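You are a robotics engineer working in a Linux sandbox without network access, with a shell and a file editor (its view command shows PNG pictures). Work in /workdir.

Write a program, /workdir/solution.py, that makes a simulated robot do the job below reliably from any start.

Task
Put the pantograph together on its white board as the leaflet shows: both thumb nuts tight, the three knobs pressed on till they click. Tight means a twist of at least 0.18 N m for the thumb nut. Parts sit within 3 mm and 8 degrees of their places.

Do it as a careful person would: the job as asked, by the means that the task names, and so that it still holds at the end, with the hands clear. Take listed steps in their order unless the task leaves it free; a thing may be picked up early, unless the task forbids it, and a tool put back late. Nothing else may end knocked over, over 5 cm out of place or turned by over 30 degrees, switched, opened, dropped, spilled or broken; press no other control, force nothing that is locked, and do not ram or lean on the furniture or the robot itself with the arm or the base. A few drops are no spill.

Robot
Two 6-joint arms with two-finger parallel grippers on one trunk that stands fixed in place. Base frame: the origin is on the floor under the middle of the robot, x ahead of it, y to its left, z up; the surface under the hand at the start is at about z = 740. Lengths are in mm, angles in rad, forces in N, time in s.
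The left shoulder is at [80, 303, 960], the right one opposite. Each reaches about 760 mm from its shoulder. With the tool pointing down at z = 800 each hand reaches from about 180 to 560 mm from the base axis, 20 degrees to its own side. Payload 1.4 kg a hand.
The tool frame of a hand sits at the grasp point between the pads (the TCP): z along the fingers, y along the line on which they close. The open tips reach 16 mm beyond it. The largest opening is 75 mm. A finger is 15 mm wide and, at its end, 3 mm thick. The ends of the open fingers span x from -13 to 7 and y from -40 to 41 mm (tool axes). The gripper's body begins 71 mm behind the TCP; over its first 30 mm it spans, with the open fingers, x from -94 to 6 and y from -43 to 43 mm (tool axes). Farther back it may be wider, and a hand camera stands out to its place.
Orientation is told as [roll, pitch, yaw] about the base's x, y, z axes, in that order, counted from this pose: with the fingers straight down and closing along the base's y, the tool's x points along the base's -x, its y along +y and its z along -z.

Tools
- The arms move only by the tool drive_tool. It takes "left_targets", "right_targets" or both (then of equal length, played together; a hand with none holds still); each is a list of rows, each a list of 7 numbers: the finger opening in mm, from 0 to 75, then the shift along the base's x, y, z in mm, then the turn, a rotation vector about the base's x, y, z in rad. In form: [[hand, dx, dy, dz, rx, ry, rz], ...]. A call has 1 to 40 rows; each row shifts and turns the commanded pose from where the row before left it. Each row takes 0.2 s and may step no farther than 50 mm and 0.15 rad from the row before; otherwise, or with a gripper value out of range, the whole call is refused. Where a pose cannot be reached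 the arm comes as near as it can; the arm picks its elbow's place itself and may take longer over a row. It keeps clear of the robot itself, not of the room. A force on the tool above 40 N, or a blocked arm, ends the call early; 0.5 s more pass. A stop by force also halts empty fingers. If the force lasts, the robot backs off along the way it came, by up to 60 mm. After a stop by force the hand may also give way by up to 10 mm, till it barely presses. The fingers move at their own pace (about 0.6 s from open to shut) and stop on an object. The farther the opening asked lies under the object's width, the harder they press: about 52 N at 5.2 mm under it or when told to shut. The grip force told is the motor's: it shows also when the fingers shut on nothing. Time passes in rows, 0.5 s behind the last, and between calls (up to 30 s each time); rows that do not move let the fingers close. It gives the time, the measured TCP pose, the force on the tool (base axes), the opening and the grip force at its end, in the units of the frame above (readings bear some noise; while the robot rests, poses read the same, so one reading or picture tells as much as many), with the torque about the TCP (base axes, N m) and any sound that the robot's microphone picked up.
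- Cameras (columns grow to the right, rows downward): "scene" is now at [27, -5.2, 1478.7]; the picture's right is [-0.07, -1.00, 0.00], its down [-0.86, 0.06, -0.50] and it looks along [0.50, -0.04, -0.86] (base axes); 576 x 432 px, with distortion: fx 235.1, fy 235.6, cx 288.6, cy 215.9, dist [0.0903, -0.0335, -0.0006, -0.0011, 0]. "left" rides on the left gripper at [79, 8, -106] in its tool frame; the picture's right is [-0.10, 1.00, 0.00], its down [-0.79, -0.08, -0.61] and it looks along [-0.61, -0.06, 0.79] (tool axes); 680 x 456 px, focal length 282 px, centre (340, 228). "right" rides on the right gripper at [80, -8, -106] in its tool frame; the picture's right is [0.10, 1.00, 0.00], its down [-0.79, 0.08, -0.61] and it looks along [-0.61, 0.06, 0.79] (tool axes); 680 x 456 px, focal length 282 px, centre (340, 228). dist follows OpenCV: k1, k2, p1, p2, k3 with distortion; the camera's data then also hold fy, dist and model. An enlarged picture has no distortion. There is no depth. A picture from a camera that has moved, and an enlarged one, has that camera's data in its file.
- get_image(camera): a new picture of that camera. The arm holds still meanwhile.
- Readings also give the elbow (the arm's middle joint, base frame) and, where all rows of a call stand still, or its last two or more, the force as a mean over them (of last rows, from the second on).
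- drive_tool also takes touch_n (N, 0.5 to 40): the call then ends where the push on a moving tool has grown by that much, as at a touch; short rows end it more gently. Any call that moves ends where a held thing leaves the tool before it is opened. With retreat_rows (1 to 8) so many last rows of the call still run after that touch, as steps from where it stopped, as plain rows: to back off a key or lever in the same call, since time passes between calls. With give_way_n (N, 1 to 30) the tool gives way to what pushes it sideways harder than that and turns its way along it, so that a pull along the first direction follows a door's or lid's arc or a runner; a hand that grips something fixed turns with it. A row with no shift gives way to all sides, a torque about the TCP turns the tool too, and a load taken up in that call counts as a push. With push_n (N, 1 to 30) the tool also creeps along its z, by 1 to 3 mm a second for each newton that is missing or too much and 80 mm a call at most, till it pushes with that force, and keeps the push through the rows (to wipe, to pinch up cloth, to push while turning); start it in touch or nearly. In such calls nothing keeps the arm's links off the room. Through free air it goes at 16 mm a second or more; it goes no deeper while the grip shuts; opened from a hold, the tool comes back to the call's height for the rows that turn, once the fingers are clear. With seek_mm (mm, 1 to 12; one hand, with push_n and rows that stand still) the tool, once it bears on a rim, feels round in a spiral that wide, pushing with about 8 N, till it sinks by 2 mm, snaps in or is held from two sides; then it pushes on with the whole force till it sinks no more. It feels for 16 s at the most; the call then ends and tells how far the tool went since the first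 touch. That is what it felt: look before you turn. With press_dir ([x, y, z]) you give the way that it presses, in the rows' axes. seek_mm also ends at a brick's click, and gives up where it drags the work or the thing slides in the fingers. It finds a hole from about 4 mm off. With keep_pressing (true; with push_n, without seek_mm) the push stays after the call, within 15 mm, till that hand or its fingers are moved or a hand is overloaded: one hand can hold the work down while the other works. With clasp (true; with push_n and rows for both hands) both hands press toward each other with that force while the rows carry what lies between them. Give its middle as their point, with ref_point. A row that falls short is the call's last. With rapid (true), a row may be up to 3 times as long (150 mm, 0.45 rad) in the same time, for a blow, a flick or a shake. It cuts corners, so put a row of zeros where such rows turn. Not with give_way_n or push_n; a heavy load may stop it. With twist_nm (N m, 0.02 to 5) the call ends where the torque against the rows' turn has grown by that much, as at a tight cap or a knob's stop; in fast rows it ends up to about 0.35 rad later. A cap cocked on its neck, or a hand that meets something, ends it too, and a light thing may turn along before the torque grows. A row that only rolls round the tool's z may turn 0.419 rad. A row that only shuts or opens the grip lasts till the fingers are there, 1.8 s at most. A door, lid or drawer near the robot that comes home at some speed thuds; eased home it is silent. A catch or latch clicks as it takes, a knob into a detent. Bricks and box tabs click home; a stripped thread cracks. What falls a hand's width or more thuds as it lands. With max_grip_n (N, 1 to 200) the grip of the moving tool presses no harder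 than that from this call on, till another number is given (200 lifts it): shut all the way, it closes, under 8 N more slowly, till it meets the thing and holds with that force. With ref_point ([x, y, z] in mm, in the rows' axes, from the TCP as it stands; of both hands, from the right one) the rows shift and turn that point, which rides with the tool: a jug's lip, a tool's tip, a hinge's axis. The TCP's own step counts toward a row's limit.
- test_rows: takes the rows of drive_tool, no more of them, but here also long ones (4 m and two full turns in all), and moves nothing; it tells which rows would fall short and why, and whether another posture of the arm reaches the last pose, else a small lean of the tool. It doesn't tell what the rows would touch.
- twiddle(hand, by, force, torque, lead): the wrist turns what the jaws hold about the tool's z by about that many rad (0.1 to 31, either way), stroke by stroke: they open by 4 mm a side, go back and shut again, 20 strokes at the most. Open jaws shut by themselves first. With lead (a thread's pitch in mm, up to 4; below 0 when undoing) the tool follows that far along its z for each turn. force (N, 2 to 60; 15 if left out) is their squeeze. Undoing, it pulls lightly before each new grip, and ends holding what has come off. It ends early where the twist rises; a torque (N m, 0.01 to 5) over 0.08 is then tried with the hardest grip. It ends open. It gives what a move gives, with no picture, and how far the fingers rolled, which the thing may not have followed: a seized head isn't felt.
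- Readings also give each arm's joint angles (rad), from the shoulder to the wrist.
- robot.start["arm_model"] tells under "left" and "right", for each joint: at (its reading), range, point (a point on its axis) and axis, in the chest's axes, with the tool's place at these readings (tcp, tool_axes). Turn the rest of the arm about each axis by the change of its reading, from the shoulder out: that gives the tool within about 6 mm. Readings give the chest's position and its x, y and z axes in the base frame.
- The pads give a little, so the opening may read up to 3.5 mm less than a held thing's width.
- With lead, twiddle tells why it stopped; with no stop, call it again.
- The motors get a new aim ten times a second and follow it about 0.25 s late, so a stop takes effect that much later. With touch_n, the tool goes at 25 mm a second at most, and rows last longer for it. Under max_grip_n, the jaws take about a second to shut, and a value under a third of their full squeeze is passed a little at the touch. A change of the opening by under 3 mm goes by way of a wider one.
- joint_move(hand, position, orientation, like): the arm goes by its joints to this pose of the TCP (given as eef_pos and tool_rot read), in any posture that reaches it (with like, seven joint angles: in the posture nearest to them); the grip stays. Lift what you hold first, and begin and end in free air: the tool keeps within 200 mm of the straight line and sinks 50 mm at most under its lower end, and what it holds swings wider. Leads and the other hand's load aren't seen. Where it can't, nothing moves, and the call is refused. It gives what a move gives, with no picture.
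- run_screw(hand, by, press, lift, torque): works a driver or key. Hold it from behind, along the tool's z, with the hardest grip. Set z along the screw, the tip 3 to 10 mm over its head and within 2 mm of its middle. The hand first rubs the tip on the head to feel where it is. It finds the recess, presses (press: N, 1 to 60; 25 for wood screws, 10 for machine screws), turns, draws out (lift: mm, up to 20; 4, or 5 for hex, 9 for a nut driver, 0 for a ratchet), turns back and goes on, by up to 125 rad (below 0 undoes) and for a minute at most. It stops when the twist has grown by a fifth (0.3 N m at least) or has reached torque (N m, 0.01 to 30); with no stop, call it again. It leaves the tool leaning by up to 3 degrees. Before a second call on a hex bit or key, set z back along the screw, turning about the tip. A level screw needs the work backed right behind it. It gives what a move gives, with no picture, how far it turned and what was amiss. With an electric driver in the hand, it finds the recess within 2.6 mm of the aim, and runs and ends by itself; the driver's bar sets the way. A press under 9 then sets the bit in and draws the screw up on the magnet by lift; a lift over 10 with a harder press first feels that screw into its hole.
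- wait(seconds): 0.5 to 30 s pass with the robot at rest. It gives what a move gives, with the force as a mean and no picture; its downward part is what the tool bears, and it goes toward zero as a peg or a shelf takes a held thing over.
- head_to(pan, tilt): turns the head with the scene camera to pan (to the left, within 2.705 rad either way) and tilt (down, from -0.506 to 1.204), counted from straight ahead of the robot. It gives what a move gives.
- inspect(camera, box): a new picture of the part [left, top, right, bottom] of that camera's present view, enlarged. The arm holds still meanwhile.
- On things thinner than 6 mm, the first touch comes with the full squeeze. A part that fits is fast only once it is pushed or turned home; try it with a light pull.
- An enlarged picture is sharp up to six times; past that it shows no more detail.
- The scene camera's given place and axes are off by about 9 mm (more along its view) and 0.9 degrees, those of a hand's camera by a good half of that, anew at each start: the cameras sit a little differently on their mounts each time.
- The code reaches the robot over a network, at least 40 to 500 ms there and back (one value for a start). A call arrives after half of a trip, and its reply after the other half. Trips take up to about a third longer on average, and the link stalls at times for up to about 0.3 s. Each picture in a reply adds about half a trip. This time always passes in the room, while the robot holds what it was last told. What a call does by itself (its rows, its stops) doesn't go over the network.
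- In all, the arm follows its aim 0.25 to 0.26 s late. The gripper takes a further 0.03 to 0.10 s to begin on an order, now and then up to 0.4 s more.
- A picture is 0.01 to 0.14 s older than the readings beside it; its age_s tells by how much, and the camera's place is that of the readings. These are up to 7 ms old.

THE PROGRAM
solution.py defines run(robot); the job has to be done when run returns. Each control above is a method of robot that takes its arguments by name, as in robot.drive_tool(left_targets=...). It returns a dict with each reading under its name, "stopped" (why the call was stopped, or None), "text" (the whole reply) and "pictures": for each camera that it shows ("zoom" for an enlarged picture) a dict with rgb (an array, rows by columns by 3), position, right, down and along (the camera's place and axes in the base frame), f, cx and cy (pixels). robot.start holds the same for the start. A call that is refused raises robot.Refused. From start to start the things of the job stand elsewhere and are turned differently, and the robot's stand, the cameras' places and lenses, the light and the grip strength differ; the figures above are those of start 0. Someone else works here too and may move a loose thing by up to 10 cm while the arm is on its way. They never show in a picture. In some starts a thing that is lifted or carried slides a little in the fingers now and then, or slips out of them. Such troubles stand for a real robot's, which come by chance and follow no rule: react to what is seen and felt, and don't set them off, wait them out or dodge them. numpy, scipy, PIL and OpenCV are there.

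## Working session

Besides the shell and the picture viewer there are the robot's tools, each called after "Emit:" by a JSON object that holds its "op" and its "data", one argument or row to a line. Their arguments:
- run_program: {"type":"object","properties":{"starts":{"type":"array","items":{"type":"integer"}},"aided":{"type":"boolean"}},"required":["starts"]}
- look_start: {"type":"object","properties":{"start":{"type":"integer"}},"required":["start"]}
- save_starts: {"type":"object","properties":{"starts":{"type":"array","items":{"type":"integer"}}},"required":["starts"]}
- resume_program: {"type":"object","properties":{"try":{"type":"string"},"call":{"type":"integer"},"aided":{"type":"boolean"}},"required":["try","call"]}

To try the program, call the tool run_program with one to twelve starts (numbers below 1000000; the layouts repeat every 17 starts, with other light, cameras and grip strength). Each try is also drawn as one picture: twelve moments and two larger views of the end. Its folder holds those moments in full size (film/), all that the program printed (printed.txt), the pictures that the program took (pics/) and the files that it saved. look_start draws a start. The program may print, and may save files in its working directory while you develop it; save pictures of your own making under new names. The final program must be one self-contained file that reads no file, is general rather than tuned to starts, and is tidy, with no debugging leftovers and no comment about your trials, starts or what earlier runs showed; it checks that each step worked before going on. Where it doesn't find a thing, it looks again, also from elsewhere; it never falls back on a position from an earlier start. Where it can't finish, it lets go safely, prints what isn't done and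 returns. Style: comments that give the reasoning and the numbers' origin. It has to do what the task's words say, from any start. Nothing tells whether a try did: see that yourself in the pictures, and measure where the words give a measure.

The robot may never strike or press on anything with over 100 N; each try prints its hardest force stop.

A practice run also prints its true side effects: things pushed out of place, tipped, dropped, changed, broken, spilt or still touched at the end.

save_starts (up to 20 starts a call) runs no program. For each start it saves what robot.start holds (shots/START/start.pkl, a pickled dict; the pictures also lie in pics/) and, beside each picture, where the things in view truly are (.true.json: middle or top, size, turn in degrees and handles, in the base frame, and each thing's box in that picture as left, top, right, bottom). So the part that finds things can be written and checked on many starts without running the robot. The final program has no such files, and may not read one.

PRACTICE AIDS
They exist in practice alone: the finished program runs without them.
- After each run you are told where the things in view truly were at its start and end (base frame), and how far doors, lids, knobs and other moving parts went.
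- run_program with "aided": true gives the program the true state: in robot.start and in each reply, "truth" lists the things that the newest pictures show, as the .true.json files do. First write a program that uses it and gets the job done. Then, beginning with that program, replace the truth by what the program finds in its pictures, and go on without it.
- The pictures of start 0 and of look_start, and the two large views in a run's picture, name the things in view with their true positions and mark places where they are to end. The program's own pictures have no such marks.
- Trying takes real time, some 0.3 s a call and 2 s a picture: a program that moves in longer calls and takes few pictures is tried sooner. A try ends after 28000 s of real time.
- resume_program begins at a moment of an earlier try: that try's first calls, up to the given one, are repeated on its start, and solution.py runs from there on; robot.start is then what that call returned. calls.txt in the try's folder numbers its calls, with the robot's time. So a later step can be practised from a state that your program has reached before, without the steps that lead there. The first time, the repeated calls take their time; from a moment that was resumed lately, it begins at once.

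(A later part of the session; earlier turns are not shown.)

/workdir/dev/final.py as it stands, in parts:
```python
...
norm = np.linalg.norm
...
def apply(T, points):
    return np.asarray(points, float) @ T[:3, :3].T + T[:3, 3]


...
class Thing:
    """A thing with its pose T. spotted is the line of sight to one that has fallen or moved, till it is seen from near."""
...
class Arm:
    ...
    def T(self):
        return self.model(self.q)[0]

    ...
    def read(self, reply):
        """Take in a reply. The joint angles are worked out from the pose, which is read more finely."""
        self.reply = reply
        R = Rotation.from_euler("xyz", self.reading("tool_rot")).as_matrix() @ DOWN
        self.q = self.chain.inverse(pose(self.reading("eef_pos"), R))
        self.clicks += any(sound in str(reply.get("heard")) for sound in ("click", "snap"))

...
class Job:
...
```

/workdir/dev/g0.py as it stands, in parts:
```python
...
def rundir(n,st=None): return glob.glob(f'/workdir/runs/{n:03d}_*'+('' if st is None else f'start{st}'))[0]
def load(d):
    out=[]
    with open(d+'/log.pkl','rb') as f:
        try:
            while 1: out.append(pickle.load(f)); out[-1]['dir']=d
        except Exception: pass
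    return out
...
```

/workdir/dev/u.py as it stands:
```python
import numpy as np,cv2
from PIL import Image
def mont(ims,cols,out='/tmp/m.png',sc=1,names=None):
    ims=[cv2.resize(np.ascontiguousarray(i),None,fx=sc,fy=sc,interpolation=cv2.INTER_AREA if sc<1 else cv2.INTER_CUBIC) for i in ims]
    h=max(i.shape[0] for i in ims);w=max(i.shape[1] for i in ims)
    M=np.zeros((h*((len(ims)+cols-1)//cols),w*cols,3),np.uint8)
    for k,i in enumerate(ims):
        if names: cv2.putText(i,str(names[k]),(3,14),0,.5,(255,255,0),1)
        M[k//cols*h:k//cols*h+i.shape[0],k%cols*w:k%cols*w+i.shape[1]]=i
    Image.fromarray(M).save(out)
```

```bash
cd /workdir/dev; cat pa_job.py; cat p3_parts.py
```

```text
# ---------------------------------------------------------------------------------------------
# The job
# ---------------------------------------------------------------------------------------------

class Step:
    """One part of the leaflet: its joints, its height there, and the height at which it meets them.

    It slides down to slack above its place; the rest takes turning or pressing.
    """

    def __init__(self, kind, joints, z, meets, slack=0.0):
        self.kind, self.joints, self.entry, self.slack = kind, joints.split(), meets - z, slack
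        first, last = JOINT[self.joints[0]], JOINT[self.joints[-1]]
        self.T = upright([*(first + last) / 2, z], np.arctan2(*(last - first)[::-1]))
        self.name = f"{kind} ({', '.join(self.joints)})"

    def holds(self, thing):
        """Whether the thing is on its pins or in its hole, which leave it 1 mm of play; else it is 5 mm off or more."""
        miss = gap(self.T, thing.T)
        yaw = 0 if thing.turns == ROUND else wrap(yaw_of(thing.T) - yaw_of(self.T), 2 * np.pi / thing.turns)
        return norm(miss[:2]) < 4.5 and miss[2] < self.slack + 2.5 and np.hypot(tilt_of(thing.T), yaw) < 0.12


STEPS = [Step("pivot foot", "far", 0, 5.6), Step("pivot foot", "near", 0, 5.6),
         Step("threaded foot", "left", 0, 5.6), Step("threaded foot", "right", 0, 5.6),
         Step("long bar", "anchor left far", FOOT_TOP, 49.5), Step("short bar", "near right", FOOT_TOP, 49.5),
         Step("short bar", "near left", LOWER_TOP, 49.5), Step("long bar", "lead right far", LOWER_TOP, 49.5),
         Step("thumb nut", "left", UPPER_TOP, 50, 7.5), Step("thumb nut", "right", UPPER_TOP, 50, 7.5),
         Step("anchor knob", "anchor", LOWER_TOP, 40, 3), Step("pivot knob", "far", UPPER_TOP, 49, 3),
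         Step("pivot knob", "near", UPPER_TOP, 49, 3),
         Step("lead holder", "lead", 0, UPPER_TOP), Step("ring weight", "lead", 58, 71)]
TRIES = 7


class Job:
    def __init__(self, robot):
        self.robot, self.things, self.head = robot, [], None
        self.survey = self.orderly = None       # the last survey, and the last one in which nothing was amiss
        self.hands = [Worker(robot, side, self.things) for side in ("left", "right")]
        self.parts, self.done = {}, set()       # the thing taken for each step, and the finished steps
        self.attempt = (None, None)             # the hand and the tool's pose of the last grasp,
        self.failed = []                        # and those with which the present step has failed

    @property
    def remaining(self):
        return [step for step in STEPS if step not in self.done]

    @property
    def loose(self):
        return [thing for thing in self.things if thing.kind in KIT and thing not in self.parts.values()]

    def make_way(self, hand=None):
        for other in self.hands:
            if other is not hand:
                other.park()

    def hand_near(self, thing):
        hand = min(self.hands, key=lambda hand: norm(apply(hand.base, hand.chain.points[1]) - thing.centre))
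        self.make_way(hand)
        return hand

    # Knowing where everything is

    def prepare(self):
        self.make_way()
        head = Head(self.robot)
        self.things[:] = [head.find_leaflet()]
        head.survey(self.things).complete(fallen=False)
        for hand in self.hands:
            self.make_way(hand)
            hand.calibrate(head.base)
        self.head = head

    def still_in_place(self, step, thing):
        """What is screwed on, clicked on or covered stays. If the head is in doubt about the rest, a hand looks."""
        later = [other for other in STEPS[STEPS.index(step) + 1:] if other in self.parts]
        covered = any(set(other.joints) & set(step.joints) for other in later)
        if step in self.done and (step.slack or covered or self.survey.confirms(thing)):
            return True
        thing.T = step.T
        hand = self.hand_near(thing)
        for roll in (0, 0.8):
            hand.visit(thing, roll)
            if hand.finds_in_place(step, thing):
                return True
        return False

    def look_round(self):
        """Forget what is no longer where it was, and find what is missing."""
        self.make_way()
        self.survey = self.head.survey(self.things, self.orderly)
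        for thing in self.loose:
            if thing.spotted is not None or not self.survey.confirms(thing):
                say('forget',thing.kind,thing.centre)
                self.things.remove(thing)
        for step in reversed(STEPS):
            if step in self.parts and not self.still_in_place(step, self.parts[step]):
                say('NOT IN PLACE',step.name)
                self.things.remove(self.parts.pop(step))
                self.done.discard(step)
        if not any(map(self.survey.missing, KIT)):
            self.orderly = self.survey
        self.survey.complete(fallen=True)

    def suspects(self, step):
        """What may be a part for this step: the known things, then whatever the head, then the hands make out."""
        known = [thing for thing in self.loose if thing.kind == step.kind]
        yield from sorted(known, key=lambda thing: norm(thing.centre - step.T[:3, 3]))
        yield from self.survey.candidates(step.kind, fallen=True)[:3]
        for hand in self.hands:
            for roll in (1.7, 0.4, -1.2):
                self.make_way(hand)
                yield from hand.survey(roll).candidates(step.kind, fallen=True)[:2]

    def find(self, step):
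        for thing in self.suspects(step):
            if thing not in self.things:
                self.things.append(thing)
            if thing.spotted is None or self.hand_near(thing).examine(thing):
                return thing
            self.things.remove(thing)
        raise Trouble(f"no loose {step.kind} is to be seen")

    # Working

    def plan(self, thing, target):
        """The next carry of the thing. In a tight spot the fingers open only half as wide."""
        for gape in (GAPE, GAPE / 2):
            if plan := Planner(thing, self.things, gape).plan(self.hands, target, self.failed):
                hand, first, _, _ = plan
                last, place = plan[2:] #D
                say('PLAN',thing.kind,hand.side,thing.centre,place[:3,3],gape,Planner.dbg,np.arcsin([-(thing.T@first)[2,0],-(place@last)[2,0]]),hand.roughly(thing.T@first)[[2,5]],hand.roughly(place@last)[[2,5]])
                hand.gape, self.attempt = gape, (hand, thing.T @ first)
                self.make_way(hand)
                return plan
        raise Trouble(f"no hand can get at the {thing.kind}")

    def fetch(self, thing, target):
        """Pick the thing up, by way of stops if no one grasp does for both ends. Returns hand and grasp."""
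        for _ in range(6):
            hand, first, last, place = self.plan(thing, target)
            hand.pick(thing, first)
            if place is target:
                return hand, last
            hand.set_down(place, last)
        raise Trouble(f"the {thing.kind} does not get into a grasp in which it can be fitted")

    def effort(self, thing, among):
        """The cost of the easiest grasp of the thing among these others; infinite if there is none."""
        planner = Planner(thing, among, GAPE / 2)
        return min(planner.costs(hand, thing.T).min() for hand in self.hands)

    def movable(self):
        """The small loose parts that stand within reach."""
        for thing in self.loose:
            if thing.kind in HOLD and thing.turns > 2 and thing.kind != "lead holder" and tilt_of(thing.T) < 0.1:
                if self.effort(thing, self.things) < np.inf:
                    yield thing

    def put_aside(self, thing):
        """Carry a part to a far corner of the board, which the pantograph leaves free."""
        planner = Planner(thing, self.things)
        corner = min((upright([105, y, 0]) for y in (-160, 160, -110, 110)),
                     key=lambda T: planner.crowding(apply(T, thing.points)))
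        hand, grasp = self.fetch(thing, corner)
        hand.set_down(corner, grasp)

    def bring_forward(self):
        """Put aside the parts that the pantograph would shut in behind it."""
        for thing in self.movable():
            built = [Thing(step.kind, step.T) for step in takewhile(lambda step: step.kind != thing.kind, STEPS)]
            if self.effort(thing, self.things + built) > max(self.effort(thing, self.things) + 1, 3):
                self.put_aside(thing)

    def uncover(self, thing):
        """Put aside a part that keeps the hands from the thing."""
        for other in self.movable():
            if other is not thing and self.effort(thing, [rest for rest in self.things if rest is not other]) < np.inf:
                self.put_aside(other)
                break

    def fit_part(self, step):
        seats = {joint: (thing, earlier.T) for earlier, thing in self.parts.items() for joint in earlier.joints
                 if "foot" in earlier.kind or joint == "lead"}
        thing = self.parts[step] = self.find(step)
        if self.effort(thing, self.things) == np.inf:
            self.uncover(thing)
        hand, grasp = self.fetch(thing, step.T)
        clicks = hand.clicks
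        hand.put(step, grasp, seats)
        if "knob" in step.kind and hand.press(clicks):
            self.done.add(step)
        if step.kind == "ring weight":      # under it the play of foot, bar and lead holder adds up
            hand.centre(step, grasp)
        hand.release()
        if not hand.finds_in_place(step, thing):
            raise Trouble(f"the {step.kind} is not seen in its place")

    def press_again(self, step):
        hand, grasp, _, _ = self.plan(self.parts[step], step.T)
        clicks = hand.clicks
        hand.take_hold(self.parts[step], grasp)
        clicked = hand.press(clicks)
        hand.release()
        if not clicked:
            raise Trouble(f"no click is heard from the {step.kind}")

    def tighten(self, step):
        """Tighten a nut with the hand and the lean that give the longest strokes."""
        planner, options = Planner(self.parts[step], self.things), []
        for hand in self.hands:
            for grasp, lean in zip(planner.grasps[:, 0, 0], LEANS):
                if 0.2 < lean < 0.55:
                    yaws = hand.sweep(planner, grasp)
                    options.append((len(yaws) - 12 * lean - 2 * hand.parked, hand, grasp, yaws))
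        _, hand, grasp, yaws = max(options, key=itemgetter(0))
        say('TIGHTEN',hand.side,round(np.arccos(-grasp[2,2]),2),len(yaws))
        if len(yaws) < 5:
            raise Trouble("no hand has room to turn the nut")
        self.make_way(hand)
        hand.tighten(self.parts[step], step, grasp, yaws)

    def do(self, step):
        if not self.done and len(self.failed) < TRIES / 2:
            self.bring_forward()
        if step not in self.parts:
            self.fit_part(step)
        if "knob" in step.kind and step not in self.done:
            self.press_again(step)
        if "nut" in step.kind:
            self.tighten(step)
        self.done.add(step)

    def work(self):
        """Look round and do the next step, in turn, till all is seen to be done or one step has failed too often."""
        for _ in range(4 * len(STEPS)):
            try:
                if not self.head:
                    self.prepare()
                self.look_round()
                if not self.remaining:
                    return
                save(self)
                self.do(self.remaining[0])
                self.failed = []
            except (Trouble, self.robot.Refused) as trouble:
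                say('TROUBLE',trouble)
                print(f"Trouble: {trouble}.")
                for hand in self.hands:
                    hand.clear_off()
                self.failed.append(self.attempt)
                if len(self.failed) == TRIES:
                    return


def run(robot):
    job = Job(robot)
    job.work()
    for hand in job.hands:
        hand.clear_off()
    if job.remaining:
        print(f"Not done: {'; '.join(step.name for step in job.remaining)}.")
    else:
        print("The pantograph is put together.")
# The sizes of the kit and of the gripper are measured ones (outlines fitted to close pictures).
TABLE = -14.0                           # the board is 14 thick
TABLE_HEIGHT = 740.0                    # the same in the base frame, as the task tells it
RAILS = TABLE + 12                      # the top of the rest on which the bars lie
STEP_X, STEP_Y = 94.43, 77.82           # from one joint of the pantograph to the next
HOLE_PITCH = np.hypot(STEP_X, STEP_Y)
JOINT = {name: np.array([-88.05 + i * STEP_X, j * STEP_Y]) for name, i, j in [
    ("anchor", 0, 2), ("near", 0, 0), ("lead", 0, -2), ("left", 1, 1), ("right", 1, -1), ("far", 2, 0)]}
POCKETS = ("far", "left", "right", "near")
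FOOT_TOP, BAR_THICK = 20.0, 9.0
LOWER_TOP, UPPER_TOP = FOOT_TOP + BAR_THICK, FOOT_TOP + 2 * BAR_THICK


def pin(z0, z1, tip, at=(0, 0)):
    """A steel pin, 8 thick, that tapers to the radius tip."""
    return [lathe([(4, z0), (4, z1 - 2.8), (2.6 + 0.35 * tip, z1 - 1.4), (tip, z1)], "any", at=at),
            disc(tip, z1, "any", at=at)]


def foot(colour, height, tip):
    return [box(11, 11, 0, FOOT_TOP, colour, 0.8, bevel=0.9)] + pin(FOOT_TOP, height, tip)


def knob(radius, colour):
    return [lathe([(radius, 0), (radius, 15.7), (0.85 * radius, 17.4), (0.5 * radius, 17.9), (0.1, 18)], colour, 0.6),
            disc(4.4, -0.02, "any", 0.6)]


def bar(holes):
    return ([box(holes[-1] + 13.8, 10, 0, BAR_THICK, "orange", 2.0, bevel=0.2)]
            + [disc(4.6, BAR_THICK, "hole", 0.8, (x, 0)) for x in holes])


BOARD = ([box(135, 195, -0.02, 0, "white", 4)]
         + [box(16.6, 16.6, 0, 5.6, "wood", 2, JOINT[name]) for name in POCKETS]
         + [lathe([(15.8, 0), (15.8, 5.2)], "dark", 2, JOINT["anchor"]),
            lathe([(10.8, 5.2), (10.8, FOOT_TOP)], "dark", 2, JOINT["anchor"])]
         + pin(FOOT_TOP, 40, 2.4, JOINT["anchor"]))

SHAPE = {
    "pivot foot": foot("red", 49, 2.4),
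    "threaded foot": foot("blue", 50, 3.0),
    "long bar": bar([-HOLE_PITCH, 0, HOLE_PITCH]),
    "short bar": bar([-HOLE_PITCH / 2, HOLE_PITCH / 2]),
    "thumb nut": [lathe([(8.75, 0), (13, 4.2), (13.55, 5), (13.55, 15.2), (12.65, 16)], "brass"),
                  disc(12.65, 16, "any", 0.8), disc(4.35, 16, "hole", 0.6),
                  disc(8.75, -0.02, "any", 0.8), disc(4.35, -0.02, "any", 0.6)],
    "pivot knob": knob(10, "red"),
    "anchor knob": knob(13.5, "dark"),
    "lead holder": [lathe([(0.6, 0), (3.9, 11.5), (3.9, 38)], "any"), lathe([(8, 38), (8, 58)], "any"),
                    disc(8, 58, "any", 0.8)] + pin(58, 71, 2.4),
    "ring weight": [lathe([(13, 0), (13, 10)], "any"), disc(13, 10, "any", 0.8), disc(4.5, 10, "any", 0.6)],
    "holder block": [box(20, 20, 0, 44, "orange", 2.0, bevel=0.3)],
    # An A3 sheet that leans back by 30 degrees, as a flight of steps; its origin is on its lower edge.
    "leaflet": [box(5, 212, 0, 5 + 1.73 * (x + 5), None, at=(x, 0)) for x in range(0, 160, 10)],
}
SHEET = [Solid([(x + dx, y, z) for x, z in [(0, 3), (152, 263)] for y in (-212, 212) for dx in (0, 1)], "white", 8)]
ROUND = 36              # a thing looks the same in so many turns about its axis; this stands for any


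class Thing:
    """A thing with its pose T. spotted is the line of sight to one that has fallen or moved, till it is seen from near."""

    def __init__(self, kind, T, spotted=None):
        self.kind, self.T, self.solids, self.spotted = kind, T, SHAPE[kind], spotted
        self.points = np.vstack([solid.points for solid in self.solids])
        self.turns = 2 if "bar" in kind else 4 if "foot" in kind or "block" in kind else ROUND
        bulk = self.solids[0].points if "foot" in kind else self.points
        self.middle = (bulk.min(0) + bulk.max(0)) / 2
        self.size = norm(self.points - self.middle, axis=1).max()

    @property
    def centre(self):
        return apply(self.T, self.middle)

    def resting(self, T, z):
        """T, raised or lowered till the thing touches the height z."""
        return raised(T, z - apply(T, self.points)[:, 2].min())


def ground_at(p):
    return 0.0 if (abs(p[:2]) < (135, 195)).all() else TABLE


def finger(side, y=0.0):
    """One finger in the tool's frame: a blade with a straight front edge that thickens toward its root."""
    sections = []
    for z, front, thick in [(16, 4.3, 1.7), (15.5, 5.5, 2.1), (14, 6.1, 2.2), (6, 6.2, 3.6), (-2, 6.3, 4.9),
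                            (-10, 6.4, 6.5), (-18, 6.5, 8.6), (-28, 6.6, 12.5), (-40, 7, 18), (-63, 7, 30)]:
        inner, back = 0.037 * (16 - z) - 0.1, -6 - 0.87 * (16 - z)
        sections.append([(x, side * (y + t), z) for x in (front, back) for t in (inner, thick)])
    return [Solid(np.vstack(sections[a:b + 1]), "dark" if b < 8 else None, 0.8)
            for a, b in [(0, 3), (3, 4), (4, 5), (5, 6), (6, 7), (7, 8), (8, 9)]]


FINGERS = {side: finger(side) for side in (-1, 1)}
PALM = [box(52, 56, -120, -59, None, at=(-43, 0))]
CAMERA_CASE = Solid([(x, y, z) for x, z in [(91, -97), (106, -117), (82, -135), (67, -115)] for y in (-25, 25)])
HULL = np.vstack([PALM[0].points, CAMERA_CASE.points,
                  [(x, y, z) for x, z in [(6, 16), (-6, 16), (-96, -48)] for y in (-25, 25)]])
# The robot stops its gripper 11 mm short of the plate that bears the arms, and of their pedestals.
# These are the plate (base frame) and the corners of the gripper that count, as test_rows tells them.
PLATE = [box(158.5, 430, 796, 854, None)]
SKIN = np.vstack([np.linspace(a, b, 8) * (1, side, 1) for side in (-1, 1) for a, b in [
    ((-98, 57, -52), (3, 58, -56)), ((3, 58, -56), (2, 27, -5)), ((2, 27, -5), (2, 23, 13)),
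    ((3, 12, -72), (55, 12, -77)), ((55, 12, -77), (97, 17, -123))]])


def gripper(T, width):
    """The gripper as bodies that hide things."""
    return [(PALM, T)] + [(FINGERS[side], T @ pose([0, side * width / 2, 0])) for side in (-1, 1)]
```

```bash
cd /workdir/dev; cat lg; ./lg 25 129 700 730 | cut -c1-260; echo ------; ./lg 25 130 1125 1165 | cut -c1-260; echo -----; ./lg 25 135 1200 1250 | cut -c1-220; cat ck.py
```

```text
#!/bin/bash
awk -v a=$3 -v b=$4 '{n=substr($1,2)+0} n>=a && n<=b' /workdir/runs/0$1_*start$2/log.txt | sed 's/  */ /g; s/ [0-9]*s\]/]/' | grep -v "${5:-XXX}" | cut -c1-200
[700] STATE 9
[700] LAY thumb nut [ 48.6 -285. 0. ] [-0.1 -1. 0. ]
[700] PLAN thumb nut right [ -94.6 -407.1 -6. ] [ 49.2 -277. -0.4] 16.0 (7.6, 0.9, 0) [ 0.9 -0.7] [2.9 0.3] [1.4 1.4]
[703] sight thumb nut 0.91 520 [-2.7 -0.4 -0.5] 0.1
[706] sight thumb nut 0.92 532 [0.4 0.5 0.6] -0.02
[707] st [ 0.9 -0.6 14.8] [ 2.4 11.6 0.2 -5.8 8.9 4.7] 10
[708] st [-0.7 0.5 4.3] [ 2.4 18. -1.6 -12.7 -2.4 3.3] 10
[709] st [-0.6 -0.1 0.7] [ 4.2 18.2 -1.1 -17.4 6.1 3.8] 10
[710] st [-0.2 0. -0.5] [ 3.7 21.6 -1.2 -21.4 6.2 3.8] 11
[710] at grasp [-0.2 0. -0.5] [26.5 -8.3 -0.3]
[718] STOP stopped in row 5 (right hand): the force on the tool passed its limit at 40 N (the readings are from after the stop); the commanded pose is now the measured one
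[718] TROUBLE stopped in row 5 (right hand): the force on the tool passed its limit at 40 N (the readings are from after the stop); the commanded pose is now the measured one
[725] st [-0.9 -0.7 5.3] [ 2. 17.3 -0.6 -16.8 5.7 -6.2] 10
[726] st [1.5 1.1 0.4] [-3.6 6.2 1.2 -3. -7. -7.1] 11
[727] st [ 2.9 -1.1 0.4] [ 1.6 12.3 0.1 9.7 9.5 -4.6] 11
[728] st [3.9 0.2 0.1] [-2.4 8.3 -0.1 33.6 -6.7 7.2] 11
[729] st [ 3.6 -1.4 0.2] [ 0.9 9.4 0.8 32.3 3.1 1.5] 11
[729] set down [ 3.6 -1.4 0.2]
------
[1135] check pivot knob 0.79 224 [ 1.1 1.6 -4.3 8.3 3. 0. ]
[1142] STATE 13
[1142] LAY lead holder [ -40.3 -276.6 0. ] [-1. -0.1 0. ]
[1142] PLAN lead holder left [ 56.4 -320.7 27.5] [ -4.9 -274.3 -6. ] 16.0 (5.5, 1.1, 0) [ 1.1 -0.5] [1.4 0.2] [ 1. -1.8]
[1146] sight holder block 0.99 117 [-0.6 0.7 2.7] 0.02
[1149] sight lead holder 0.82 270 [-0.3 -0.1 -0.5] 0.0
[1150] st [-0.1 0.4 28.9] [ -0.4 19.7 -0.1 -11.4 -2. -11. ] 20
[1151] st [-0.5 1. 15.9] [ -0.7 20.1 1.1 -20.6 -5.6 -12. ] 20
[1152] st [-0.2 0.3 2.4] [ -1.7 16.4 3.1 -18.5 -7.8 -10.3] 20
[1153] st [-0. -0.4 1.9] [ -1.6 20.5 1. -15.7 -6.6 -10.6] 20
[1154] st [ 0.6 -0.3 1.4] [ -0.9 22.1 1.4 -14.5 -7.8 -12.2] 20
[1155] st [-0.2 -0.2 -0.2] [-1.9 19.9 2. 4.7 -8.4 -8.1] 20
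[1155] at grasp [-0.2 -0.2 -0.2] [ 8.2 -13.6 -2.6]
[1159] SHORT row 35 (row 35: the arm would meet the robot's body; short by 10.0 mm and 0.017 rad)
[1159] TROUBLE the left arm came too near the robot's body
-----
[1200] st [-0.7 -0.2 1.1] [ -0.9 11.1 -0.1 -11.3 3.9 -3.7] 20
[1200] sits (0, 0) [-0.7 -0.2 1.1] [-4.3 6. 2.1]
[1201] SOUND drive_tool snap
[1201] press 8 [0.4 0.2 6.1] 1
[1206] check pivot knob 0.7 247 [ 0.9 2. -3.8 7.1 -8. 0. ]
[1213] STATE 13
[1213] LAY lead holder [ -30.8 -313.8 0. ] [-1. 0. 0.]
[1213] PLAN lead holder right [ -9.8 -419.3 27.7] [ 4.7 -314.7 -6. ] 16.0 (2.0, -0.98, 0) [-1. 0.6] [ 1.2 -0.7] [2.5 0.3]
[1216] sight holder block 0.97 209 [ 0.6 -1.4 0.1] 0.01
[1220] sight lead holder 0.84 372 [ 0.5 1.2 -0.6] 0.0
[1221] st [-1. -0.3 27.9] [ -1.7 7.7 2.3 -23.3 -10.7 -13.7] 19
[1222] st [-2.8 -0.5 16.3] [ -1.4 5.3 9.3 -39.9 -7.3 3.1] 19
[1223] st [-4.5 -0.9 5.3] [ -2.3 9.9 4.5 -38.8 5. -8.3] 19
[1224] st [-3.2 -1. 5.6] [ -0.9 -17.4 9. -45.8 8.8 -1.4] 19
[1225] st [-2.9 -0.7 5.5] [ -1.6 -20. 10.5 -41.7 -5.4 -12.9] 19
[1226] st [-3.6 -1.9 5.5] [ 0.9 -19.9 6.9 -40.2 5. -13.8] 19
[1226] at grasp [-3.6 -1.9 5.5] [-0.1 28.3 -3.8]
[1229] SHORT row 6 (row 6: joint 4 at its end (1 is at the shoulder); short by 5.0 mm and 0.0 rad)
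[1230] SHORT row 2 (row 2: joint 4 at its end (1 is at the shoulder); short by 11.0 mm and 0.017 rad)
[1230] TROUBLE the right arm came too near the robot's body
[1232] SHORT row 4 (row 4: joint 4 at its end (1 is at the shoulder); short by 5.0 mm and 0.0 rad)
[1233] SHORT row 4 (row 4: joint 4 at its end (1 is at the shoulder); short by 10.0 mm and 0.035 rad)
[1235] SHORT row 4 (row 4: joint 4 at its end (1 is at the shoulder); short by 6.0 mm and 0.0 rad)
[1236] SHORT row 6 (row 6: joint 4 at its end (1 is at the shoulder); short by 7.0 mm and 0.017 rad)
[1237] st [-4.2 -1.1 -9.7] [ -0.7 16.8 -6.5 -20.6 0.2 0.5] 18
[1238] st [ -3.2 -1.4 -20.6] [ -0.4 14.9 -9.3 -30.7 2.4 7.4] 18
[1239] st [ -2.9 -2.4 -21.7] [ -1.6 25.2 -4.8 -62.1 -15.5 3.8] 18
[1240] st [ -2.9 -3.5 -21.9] [ -0.8 37.8 -2.7 -62.3 -29.9 7.4] 18
[1246] SHORT row 8 (row 8: joint 4 at its end (1 is at the shoulder); short by 6.0 mm and 0.017 rad)
RESUME=None; STOP_AT=None; SKIP=(); DROPS={}
class Halt(BaseException): pass
def save(job):
    i=STEPS.index(job.remaining[0])
    st=dict(n=NCALL[0],things=[(t.kind,t.T,t.spotted) for t in job.things],parts={STEPS.index(s):job.things.index(t) for s,t in job.parts.items()},done=[STEPS.index(s) for s in job.done],
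            hands=[{k:v for k,v in h.__dict__.items() if k not in('robot','things','chain','held')} for h in job.hands],view=job.head.view.__dict__,base=job.head.base,start=job.robot.start)
    pickle.dump(st,open(f'state{i}_{NCALL[0]}.pkl','wb')); say('STATE',i)
    if STOP_AT is not None and i>=STOP_AT: raise Halt
def restore(job,f):
    st=pickle.load(open(f,'rb')); job.robot.start=st['start']; job.__init__(job.robot); NCALL[0]=st['n']
    job.things+=[Thing(*t) for t in st['things']]; job.parts={STEPS[s]:job.things[t] for s,t in st['parts'].items()}; job.done={STEPS[s] for s in st['done']}
    for h,d in zip(job.hands,st['hands']): h.__dict__.update(d)
    job.head=Head.__new__(Head); job.head.robot=job.robot; job.head.base=st['base']; job.head.view=Picture.__new__(Picture); job.head.view.__dict__.update(st['view'])
_work=Job.work
def _w(job):
    if RESUME: restore(job,RESUME)
    job.done|={STEPS[i] for i in SKIP}
    try: _work(job)
    except Halt: pass
    finally: keep(what='final',truth=TRUTH[0])
Job.work=_w


LAY=(); TODO={}; RNG=[]
def lay(job,step,rng):
    """practice set-up: the arm lays a part down gently on its side (or its head), then the job has to find and use it"""
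    thing=job.find(step)
    flat=rot([0,np.pi/2,0])
    for R0 in [flat]+([DOWN] if 'nut' in step.kind or 'knob' in step.kind else [flat]*int(rng.random()<.6)):
        for _ in range(40):
            R=rot([0,0,rng.uniform(-3.14,3.14)])@R0; p=np.array([rng.uniform(-110,130),rng.uniform(-330,60),0])
            if abs(abs(p[1])-195)<45: continue
            T=thing.resting(pose(p-R@thing.middle,R),ground_at(p)); P=Planner(thing,job.things)
            if P.crowding(apply(T,thing.points))>0: continue
            if min((P.costs(h,thing.T).min(-1)+P.costs(h,T).min(-1)).min() for h in job.hands)<np.inf: break
        else: say('LAY none'); break
        say('LAY',step.kind,p,R[:,2]); hand,grasp=job.fetch(thing,T); hand.set_down(T,grasp)
    job.things.remove(thing); say('LAID')
_do=Job.do
def _d(job,step):
    if LAY and not RNG:
        RNG.append(np.random.default_rng(int(abs(sum(job.robot.start['left_eef_pos'])+sum(job.robot.start['right_eef_pos']))*10)))
        for s in LAY: TODO[int(RNG[0].choice(s))]=1
    if TODO.pop(STEPS.index(step),0): return lay(job,step,RNG[0])
    _do(job,step)
Job.do=_d
```

```bash
cd /workdir/runs/025_*start129; ls | head -30; grep -n "" calls.txt | sed -n 708,726p | cut -c1-260; cat ../../dev/harness.py | head -60; tail -20 printed.txt | cut -c1-300
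```

```text
calls.txt
film
film.png
log.pkl
log.txt
p0004.png
p0005.png
p0006.png
p0007.png
p0008.png
p0009.png
p0010.png
p0011.png
p0012.png
p0013.png
p0015.png
p0017.png
p0020.png
p0022.png
p0024.png
p0026.png
p0029.png
p0031.png
p0034.png
p0036.png
p0038.png
p0040.png
p0042.png
p0043.png
p0044.png
708:708 1182.9 s drive_tool
709:709 1184.6 s drive_tool
710:710 1185.8 s drive_tool
711:711 1187.1 s drive_tool
712:712 1188.3 s drive_tool
713:713 1190.3 s drive_tool
714:714 1199.1 s drive_tool
715:715 1200.7 s drive_tool
716:716 1204.2 s drive_tool
717:717 1207.6 s drive_tool
718:718 1209.1 s drive_tool
719:719 1210.4 s drive_tool
720:720 1213.3 s drive_tool
721:721 1222.1 s drive_tool
722:722 1225.5 s drive_tool
723:723 1229.0 s drive_tool
724:724 1229.1 s get_image
725:725 1231.9 s drive_tool
726:726 1233.7 s drive_tool


# ---- development harness ----
import pickle, time, sys, traceback
np.set_printoptions(precision=1, suppress=True, linewidth=200)
LOG = []; _f = []; NCALL = [0]; NOW = [0]; PICNO = {}; TRUTH = [None]
def say(*a):
    if not _f: _f.append(open('log.txt', 'w'))
    print(f'[{NCALL[0]} {NOW[0]:.0f}s]', *a, file=_f[0], flush=True)
def keep(**k):
    with open('log.pkl', 'ab') as f: pickle.dump(dict(n=NCALL[0], **k), f)
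class Spy:
    def __init__(s, robot): s._r = robot; s.start = robot.start; s.Refused = robot.Refused; keep(what='start', start={k: v for k, v in robot.start.items()})
    def __getattr__(s, name):
        f = getattr(s._r, name)
        def g(**k):
            r = f(**k); NCALL[0] += 1; NOW[0] = r.get('t', NOW[0])
            for c, p in (r.get('pictures') or {}).items(): p['no'] = (NCALL[0], c); cv2.imwrite(f'p{NCALL[0]:04d}.png', np.ascontiguousarray(p['rgb'][..., ::-1]))
            if r.get('truth'): TRUTH[0] = r['truth']
            keep(what='call', name=name, args=k, r={a: ({c: {x: y for x, y in p.items() if x != 'rgb'} for c, p in v.items()} if a == 'pictures' else v) for a, v in r.items()})
            if r.get('stopped'): say('STOP', r['stopped'])
            if r.get('heard'): say('SOUND', name, r['heard'])
            if 'out of reach' in r['text']: say('SHORT', r['text'].split('out of reach')[1].split('\n')[0][35:])
            return r
        return g
_pi = Picture.__init__
def _p(s, data, camera): _pi(s, data, camera); s.no = data.get('no')
Picture.__init__ = _p
def _name(solids):
    for k, v in list(SHAPE.items()) + [('BOARD', BOARD), ('PALM', PALM), (-1, FINGERS[-1]), (1, FINGERS[1])]:
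        if v is solids: return k
def _pic(p): return dict(no=p.no, f=p.f, centre=p.centre, camera=p.camera.copy())
_fi = Fit.__init__
def _ff(s, pictures, solids, guess, spread, others=()):
    _fi(s, pictures, solids, guess, spread, others)
    keep(what='fit', kind=_name(solids), pics=[_pic(p) for p in pictures], guess=guess, spread=spread, others=[(_name(a), T) for a, T in others], T=s.T, support=s.support, count=s.count, doubt=s.doubt, by=sys._getframe(1).f_code.co_name)
Fit.__init__ = _ff
def mm(t): return np.asarray(t) * [1, 1, 1, 1e3, 1e3, 1e3]
_le = Arm.learn
def _l(s, seen, cov):
    a = gap(s.T, seen); _le(s, seen, cov); keep(what='learn', side=s.side, q=s.q, seen=seen, cov=cov, miss=a, local=s.local, errors=s.errors, base=s.told_base, mount=s.mount)
Arm.learn = _l
_run = run
def run(robot):
    t = time.time(); c = time.process_time()
    try: _run(Spy(robot))
    except Exception: say(traceback.format_exc()); print(traceback.format_exc()[-300:])
    say('real', time.time() - t, 'cpu', time.process_time() - c)
Trouble: stopped in row 5 (right hand): the force on the tool passed its limit at 40 N (the readings are from after the stop); the commanded pose is now the measured one.
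Trouble: the lead holder is not where it was.
The pantograph is put together.
```

```bash
cd /workdir/dev; sed -n 1,30p g0.py; cat > q1.py <<'E'
import sys,glob,pickle,numpy as np
np.set_printoptions(precision=2,suppress=True,linewidth=200)
run,st,a,b=sys.argv[1],sys.argv[2],int(sys.argv[3]),int(sys.argv[4])
d=glob.glob(f'/workdir/runs/0{run}_*start{st}')[0]
f=open(d+'/log.pkl','rb')
while True:
    try: e=pickle.load(f)
    except EOFError: break
    if e['what']=='call' and a<=e['n']<=b and e['name']=='drive_tool':
        s='left' if 'left_targets' in e['args'] else 'right'; r=e['r']; rows=np.array(e['args'][s+'_targets'])
        print(e['n'],s,len(rows),rows[:,1:4].sum(0),r[s+'_eef_pos'],r[s+'_tool_rot'],r[s+'_wrist_force'],r[s+'_joint angles'],r['stopped'] and r['stopped'][:30])
E
python3 q1.py 25 129 711 723
```

```text
import pickle,glob,sys,os
os.environ['OMP_NUM_THREADS']='1'
for f in sorted(glob.glob('/workdir/dev/p[0-9a-f]_*.py')): exec(compile(open(f).read(),f,'exec'))
from u import mont
from PIL import Image
np.set_printoptions(precision=1,suppress=True,linewidth=220)
def mm(t): return np.asarray(t)*[1,1,1,1e3,1e3,1e3]
def rundir(n,st=None): return glob.glob(f'/workdir/runs/{n:03d}_*'+('' if st is None else f'start{st}'))[0]
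def load(d):
    out=[]
    with open(d+'/log.pkl','rb') as f:
        try:
            while 1: out.append(pickle.load(f)); out[-1]['dir']=d
        except Exception: pass
    return out
def getpic(d,m):
    p=Picture(dict(rgb=np.array(Image.open((glob.glob(f"{d}/p{m['no'][0]:04d}.png")+[f"{d}/pics/{m['no'][0]:03d}_{m['no'][1]}.png"])[0]).convert('RGB')),f=m['f'],cx=m['centre'][0]+.5,cy=m['centre'][1]+.5),m['camera']); return p
def named(k): return {None:SHEET,**SHAPE,'BOARD':BOARD,'PALM':PALM,**FINGERS}[k]
def refit(e,**kw):
    a=dict(pictures=[getpic(e['dir'],m) for m in e['pics']],solids=named(e['kind']),guess=e['guess'],spread=e['spread'],others=[(named(k),T) for k,T in e['others'] if k is not None]); a.update(kw)
    return Fit(**a)
def draw(fit,k=0,gam=.7):
    e=fit.edges[k]; im=(255*(e.picture.rgb/255)**gam).astype(np.uint8); o=sum(len(x.points) for x in fit.edges[:k])
    for u,g in zip(e.linear(fit.T)[0],fit.found[o:]): cv2.circle(im,tuple(int(v*16) for v in u),16,(0,255,0) if g else (255,0,255),-1,cv2.LINE_AA,4)
    return im
def show(es,cols=4,sc=.55,out='/tmp/m1.png',k=0):
    ims=[];ns=[]
    for e in es:
        F=refit(e); ims.append(draw(F,min(k,len(F.edges)-1)) if F.support else getpic(e['dir'],e['pics'][0]).rgb); ns.append(f"{e['dir'].split('start')[-1]}:{e['n']} {e['by']} {e['kind']} {F.support:.2f}")
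    mont(ims,cols,out,sc,ns)
711 right 3 [-0.14 -0.2   2.41] [346.0, -362.0, 750.6] [0.087, -0.848, -0.518] [-0.3, 0.2, 0.0] [-0.141, 0.471, 0.0, 2.897, -1.059, 1.766, 0.251] None
712 right 2 [0. 0. 0.] [346.3, -362.2, 750.9] [0.087, -0.85, -0.519] [-0.4, 0.0, 0.7] [-0.141, 0.471, 0.0, 2.897, -1.061, 1.766, 0.251] None
713 right 6 [ 1.6  -0.37 22.5 ] [347.4, -362.8, 771.4] [0.089, -0.85, -0.52] [0.2, 0.0, -1.7] [-0.143, 0.307, 0.0, 2.897, -0.897, 1.765, 0.251] None
714 right 40 [152.31 108.95   2.9 ] [507.8, -259.9, 803.7] [-0.045, 0.712, -1.715] [-4.2, -0.6, 8.6] [-0.229, 0.99, 0.0, 1.367, 0.918, 0.867, 1.421] None
715 right 5 [ 0.61 -2.71  4.36] [508.2, -260.1, 803.8] [-0.033, 0.712, -1.709] [-0.7, -0.4, 8.0] [-0.23, 0.984, 0.0, 1.377, 0.902, 0.866, 1.421] None
716 right 14 [ -4.83   2.41 -14.01] [509.5, -259.6, 803.5] [-0.018, 0.725, -1.695] [-3.2, -1.4, 15.2] [-0.23, 0.988, 0.0, 1.377, 0.892, 0.855, 1.414] None
717 right 14 [ -5.6    2.1  -13.83] [511.2, -259.1, 802.4] [-0.009, 0.725, -1.691] [-5.0, -0.2, 17.7] [-0.229, 0.991, 0.0, 1.375, 0.883, 0.853, 1.419] None
718 right 14 [ -6.61   1.8  -13.15] [509.6, -244.2, 789.3] [-0.032, 0.738, -1.677] [1.1, -0.5, 2.0] [-0.199, 1.035, 0.0, 1.358, 0.874, 0.841, 1.417] stopped in row 5 (right hand):
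719 right 3 [0. 0. 0.] [509.9, -244.3, 789.3] [-0.03, 0.738, -1.675] [1.7, -0.3, 1.7] [-0.199, 1.035, 0.0, 1.358, 0.873, 0.841, 1.417] None
720 right 11 [ 2.51 -0.54 53.19] [507.3, -244.3, 828.0] [-0.04, 0.736, -1.683] [1.1, -0.2, -1.5] [-0.199, 0.948, 0.0, 1.356, 0.97, 0.843, 1.417] None
721 right 40 [-163.34 -117.47  -77.61] [344.2, -362.3, 758.2] [0.036, -0.843, -0.478] [-0.2, -0.3, -0.7] [-0.122, 0.4, 0.0, 2.896, -0.972, 1.798, 0.241] None
722 right 14 [2.72 0.07 4.03] [346.0, -362.7, 761.6] [0.044, -0.852, -0.484] [0.3, 0.0, -0.1] [-0.124, 0.38, 0.0, 2.896, -0.963, 1.796, 0.241] None
723 right 14 [1.66 0.31 1.98] [348.3, -361.7, 763.7] [0.04, -0.854, -0.48] [-0.3, -0.5, -1.6] [-0.115, 0.367, 0.0, 2.889, -0.942, 1.805, 0.243] None
```

```bash
cd /workdir/dev; cat n5.py; cat > q2.py <<'E'
from g0 import *
import types
say=lambda *a:None
d=rundir(25,129); st=pickle.load(open(glob.glob(d+'/state9_700.pkl')[0],'rb'))
class R: start=st['start']
job=Job(R); job.things+=[Thing(*t) for t in st['things']]
for h,dd in zip(job.hands,st['hands']): h.__dict__.update(dd)
for t in job.things: print(t.kind,t.T[:3,3])
L=load(d); h=job.hands[1]
for e in L:
    if e['what']=='call' and e['n'] in (714,717,718):
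        h.read(e['r']); T=h.T; print(e['n'],T[:3,3],T[:3,0]*100,T[:3,2]*100); print(apply(T,np.array([[0,0,16],[-96,-56,-48],[-96,56,-48],[-96,56,-120],[-96,-56,-120],[106,25,-117],[106,-25,-117],[0,0,-200]])))
E
python3 q2.py
```

```text
from g0 import *
import time
def say(*a): pass
class R: Refused=KeyError
NCALL=[0]; exec(open('ck.py').read().split('_work=')[0])
for s,i in((111,8),(110,14),(101,8),(105,10),(109,11),(100,13)):
    f=sorted(glob.glob(rundir(22,s)+f'/state{i}_*'))[0]; r=R(); r.start=pickle.load(open(f,'rb'))['start']; job=Job(r); restore(job,f)
    step=STEPS[i]; thing=[t for t in job.loose if t.kind==step.kind][0]
    hand,first,last,place=Planner(thing,job.things).plan(job.hands,step.T,[])
    hand.q=hand.aim=hand.joints_for(raised(thing.T@first,50 if i==13 else 20)); hand.held=thing; hand.in_hand=inv(first)
    t=time.time(); w=hand.way_to(raised(place@last,step.entry+16))
    print(s,step.kind,round(time.time()-t,2),' '.join(','.join(f'{v:.0f}' for v in (hand.model(q)[0]@hand.in_hand)[:3,3]) for q in w))
leaflet [205.9  72.9 -14. ]
long bar [ 6.8 78.2 20. ]
long bar [  7.3 -78.6  29.4]
short bar [-41.1  38.4  28.8]
short bar [-39.9 -39.   19.8]
holder block [  81.  -428.4  -14.2]
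pivot foot [-88.3  -0.2   0.4]
threaded foot [  7.  -77.9  -0.4]
threaded foot [ 5.8 77.2  0.8]
pivot knob [ 257.  -407.3  -14.2]
pivot knob [ 197.9 -185.8  -14.2]
thumb nut [ 6.3 77.4 38.2]
thumb nut [ -94.6 -407.1  -14. ]
anchor knob [  57.9 -247.4  -14.3]
ring weight [ 270.9 -355.   -14.1]
lead holder [  81.  -428.4   -8.2]
pivot foot [100.6   0.5   0.3]
714 [  55.3 -297.3   45.1] [ 5.1 78.4 61.8] [  6.2  61.5 -78.6]
[[  56.3 -287.4   32.5]
 [  -8.4 -397.7   22.5]
 [ 103.2 -406.5   24.5]
 [  98.8 -450.8   81.1]
 [ -12.9 -442.    79.1]
 [  78.3 -288.1  203. ]
 [  28.4 -284.1  202.1]
 [  42.8 -420.3  202.3]]
717 [  58.7 -296.4   43.8] [ 3.2 77.9 62.7] [  8.4  62.3 -77.8]
[[  60.  -286.4   31.4]
 [  -4.2 -396.7   18.5]
 [ 107.3 -405.4   23.5]
 [ 101.3 -450.2   79.5]
 [ -10.3 -441.5   74.5]
 [  77.2 -288.7  202.4]
 [  27.4 -284.8  200.1]
 [  41.9 -420.9  199.4]]
718 [  57.1 -281.4   30.6] [ 1.9 77.  63.8] [  5.3  63.6 -77. ]
[[  58.  -271.2   18.3]
 [  -3.2 -383.2    4.8]
 [ 108.6 -388.6    8. ]
 [ 104.8 -434.4   63.4]
 [  -7.  -429.    60.2]
 [  77.9 -275.5  189. ]
 [  28.  -273.   187.6]
 [  46.5 -408.7  184.6]]
```

```bash
cd /workdir/dev; ./lg 25 130 1159 1190 | cut -c1-160; python3 q1.py 25 130 1155 1180 | cut -c1-200
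```

```text
[1159] SHORT row 35 (row 35: the arm would meet the robot's body; short by 10.0 mm and 0.017 rad)
[1159] TROUBLE the left arm came too near the robot's body
[1167] st [-0.2 -1.1 42.2] [-1. 19.2 3.5 -5.6 0.8 4.7] 20
[1168] st [ 0.3 0.7 35.5] [ 0.5 23.8 0.9 -8. 5.4 -6.8] 20
[1169] st [ 0.7 -1.4 30.5] [-0.1 27.4 -0.2 -1.2 -3.8 -2.5] 20
[1170] st [-0.7 1. 18.7] [-0. 21.7 -1.7 -2.4 5.5 5. ] 20
[1171] st [ 0.1 -1.1 10.7] [-0.9 19.6 -1.2 2.2 3.5 5.1] 20
[1172] st [-1.5 0.9 2. ] [ -2.2 21.2 -1.4 -12.9 1.7 4.1] 20
[1173] st [ 1.6 -2.5 1.7] [-0.8 21.4 0.4 -2. 7.8 -2.7] 20
[1174] st [ 0.5 -1. -0.3] [-1.4 21.1 -1.4 12.5 6.7 7.7] 20
[1175] st [-0.2 -0.3 -2.8] [-1.9 21.6 -2.8 14.2 6.5 9.4] 20
[1175] set down [-0.2 -0.3 -2.8]
[1188] confirm holder block 0.19 115 [-1.8 0.5 -0.1]
[1188] forget holder block [ 56.4 -320.7 8. ]
[1188] confirm lead holder 0.23 222 [-5.1 -3.7 -0.2]
[1188] forget lead holder [ 56.4 -321.8 27.5]
[1188] cand holder block [(0.85, 0.97, 0.8, 85, 103, -344, 8, 0.0), (0.83, 0.99, 0.62, 81, 104, -345, 8, 0.0)]
[1188] confirm lead holder 0.04 174 [-0. -0.3 0. ]
[1188] cand lead holder [(0.61, 0.64, 0.7, 47, 57, -348, -6, 1.56)]
[1188] STATE 13
1155 left 1 [-1.71  2.68 -3.84] [395.3, -230.7, 808.4] [0.032, -1.113, -0.635] [0.0, 0.2, 0.7] [1.11, 0.995, 0.0, 1.435, -0.346, 2.025, 0.227] None
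1156 left 3 [ 1.75 -3.93 13.81] [396.0, -229.9, 808.4] [0.033, -1.11, -0.635] [0.4, -1.3, -0.7] [1.108, 0.993, 0.0, 1.433, -0.34, 2.025, 0.227] None
1157 left 2 [0. 0. 0.] [395.3, -230.3, 808.1] [0.033, -1.11, -0.635] [0.0, 0.2, -0.6] [1.108, 0.995, 0.0, 1.433, -0.34, 2.025, 0.227] None
1158 left 12 [ 0.56 -0.73 61.67] [395.1, -228.8, 857.3] [0.042, -1.103, -0.644] [-1.1, 0.6, -1.7] [1.108, 0.885, 0.0, 1.417, -0.206, 2.023, 0.225] None
1159 left 40 [-97.67  41.13 -52.86] [292.2, -192.2, 817.2] [0.014, 0.468, -3.076] [-0.6, 1.3, -0.7] [1.339, 1.122, 0.0, 0.909, 1.012, 2.03, -1.765] None
1160 left 3 [0. 0. 0.] [292.2, -192.3, 817.0] [0.014, 0.468, -3.076] [0.3, 2.1, -0.5] [1.339, 1.122, 0.0, 0.909, 1.012, 2.03, -1.765] None
1161 left 11 [ 0.35 -1.58 55.03] [292.3, -190.2, 852.8] [-0.012, 0.466, -3.089] [-0.3, 0.4, -1.6] [1.337, 1.1, 0.0, 0.81, 1.155, 2.032, -1.768] None
1162 left 40 [108.86 -32.99  -8.17] [397.4, -226.2, 847.5] [0.025, -1.087, -0.646] [1.2, -1.0, -0.6] [1.094, 0.897, 0.0, 1.426, -0.218, 1.988, 0.222] None
1163 left 8 [-5.12 -3.85 -8.04] [394.3, -229.2, 849.7] [0.021, -1.085, -0.639] [0.0, -0.7, -0.7] [1.103, 0.897, 0.0, 1.414, -0.202, 1.998, 0.232] None
1164 left 14 [ 1.19 -0.84  3.8 ] [395.2, -229.0, 850.1] [0.016, -1.092, -0.625] [-0.4, -0.5, -0.4] [1.103, 0.897, 0.0, 1.414, -0.208, 2.007, 0.236] None
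1165 left 14 [ 0.65 -0.96  3.56] [396.6, -230.2, 853.8] [0.007, -1.101, -0.611] [-0.3, -0.1, -0.8] [1.103, 0.897, 0.0, 1.407, -0.208, 2.012, 0.239] None
1167 left 3 [ -0.76   0.85 -18.4 ] [396.3, -231.9, 848.3] [-0.003, -1.103, -0.602] [-0.5, 1.9, 0.9] [1.105, 0.911, 0.0, 1.408, -0.227, 2.012, 0.243] None
1168 left 3 [ 0.78  1.51 -7.86] [396.9, -230.5, 841.6] [0.007, -1.098, -0.609] [-0.6, 0.9, 1.1] [1.103, 0.923, 0.0, 1.408, -0.234, 2.012, 0.241] None
1169 left 3 [-1.22 -1.57 -8.29] [397.1, -232.3, 836.6] [0.004, -1.105, -0.611] [-0.1, 0.6, 1.3] [1.105, 0.939, 0.0, 1.408, -0.257, 2.012, 0.237] None
1170 left 2 [ 0.45  1.43 -7.21] [396.2, -230.6, 824.8] [0.012, -1.092, -0.616] [-0.3, 0.8, -0.1] [1.105, 0.96, 0.0, 1.41, -0.264, 2.014, 0.241] None
1171 left 4 [ 0.52 -1.03 -7.8 ] [396.8, -232.3, 816.8] [0.004, -1.101, -0.608] [-0.7, 2.6, 0.4] [1.105, 0.981, 0.0, 1.41, -0.295, 2.014, 0.241] None
1172 left 3 [ 0.11 -0.21 -6.97] [395.5, -231.0, 808.1] [0.016, -1.091, -0.618] [-0.5, 0.3, 1.0] [1.107, 0.997, 0.0, 1.41, -0.298, 2.014, 0.243] None
1173 left 3 [ 1.49 -0.04 -2.97] [397.9, -233.6, 807.7] [0.007, -1.11, -0.613] [0.4, 0.4, 1.0] [1.105, 1.007, 0.0, 1.41, -0.33, 2.016, 0.236] None
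1174 left 2 [-1.76  2.39 -3.59] [397.0, -232.4, 805.8] [0.012, -1.103, -0.616] [-0.6, 1.1, -0.9] [1.105, 1.009, 0.0, 1.41, -0.325, 2.016, 0.237] None
1175 left 1 [-0.36  0.58 -2.56] [396.4, -231.9, 803.3] [0.016, -1.1, -0.62] [0.0, -0.1, 1.3] [1.105, 1.012, 0.0, 1.41, -0.325, 2.016, 0.237] None
1176 left 3 [ 0.67 -5.44 14.26] [396.4, -232.5, 804.3] [0.014, -1.103, -0.619] [-0.1, 0.4, -0.7] [1.107, 1.011, 0.0, 1.41, -0.326, 2.016, 0.236] None
1177 left 2 [0. 0. 0.] [396.5, -232.7, 804.7] [0.012, -1.105, -0.618] [0.4, 0.7, 0.1] [1.107, 1.011, 0.0, 1.41, -0.328, 2.016, 0.236] None
1178 left 8 [ 0.8  -2.19 42.9 ] [398.3, -234.0, 838.8] [-0.007, -1.119, -0.6] [0.1, 0.8, -0.6] [1.105, 0.939, 0.0, 1.41, -0.274, 2.014, 0.236] None
1179 left 3 [ 1.1   0.09 -7.4 ] [398.3, -234.1, 838.6] [-0.009, -1.12, -0.599] [-0.2, -0.3, 0.4] [1.105, 0.939, 0.0, 1.41, -0.276, 2.014, 0.236] None
1180 left 2 [0. 0. 0.] [398.3, -234.1, 838.6] [-0.009, -1.12, -0.599] [0.2, -0.9, 0.6] [1.105, 0.939, 0.0, 1.41, -0.276, 2.014, 0.236] None
```

```bash
cd /workdir/dev; cat > q3.py <<'E'
from g0 import *
import collections
rows_=collections.defaultdict(list)
for run in (21,22,25):
  for d in sorted(glob.glob(f'/workdir/runs/0{run}_*')):
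    k=0
    for e in load(d):
        if e['what']!='call': continue
        if e['name']!='drive_tool': k=0; continue
        rows=np.array(e['args'].get('left_targets') or e['args'].get('right_targets'))
        if len(rows)==14 and np.mean(np.sign(rows[1:,4:]*rows[:-1,4:]))<-.5:
            k+=1; m=rows[:,1:4].sum(0)/.6; rows_[k].append(norm(m))
            if (k>=2 and norm(m)>8) or norm(m)>19: print(d[-22:],e['n'],k,m)
        else: k=0
for k,v in rows_.items(): print(k,len(v),np.percentile(v,[50,90,99,100]))
E
python3 q3.py | tail -50
```

```text
kdir/runs/025_start129 716 1 [ -8.1   4.  -23.4]
kdir/runs/025_start129 717 2 [ -9.3   3.5 -23. ]
kdir/runs/025_start129 718 3 [-11.    3.  -21.9]
1 118 [ 5.3  7.9 11.8 25. ]
2 10 [ 6.4  9.6 23.6 25.1]
3 4 [ 7.3 19.5 24.2 24.7]
```

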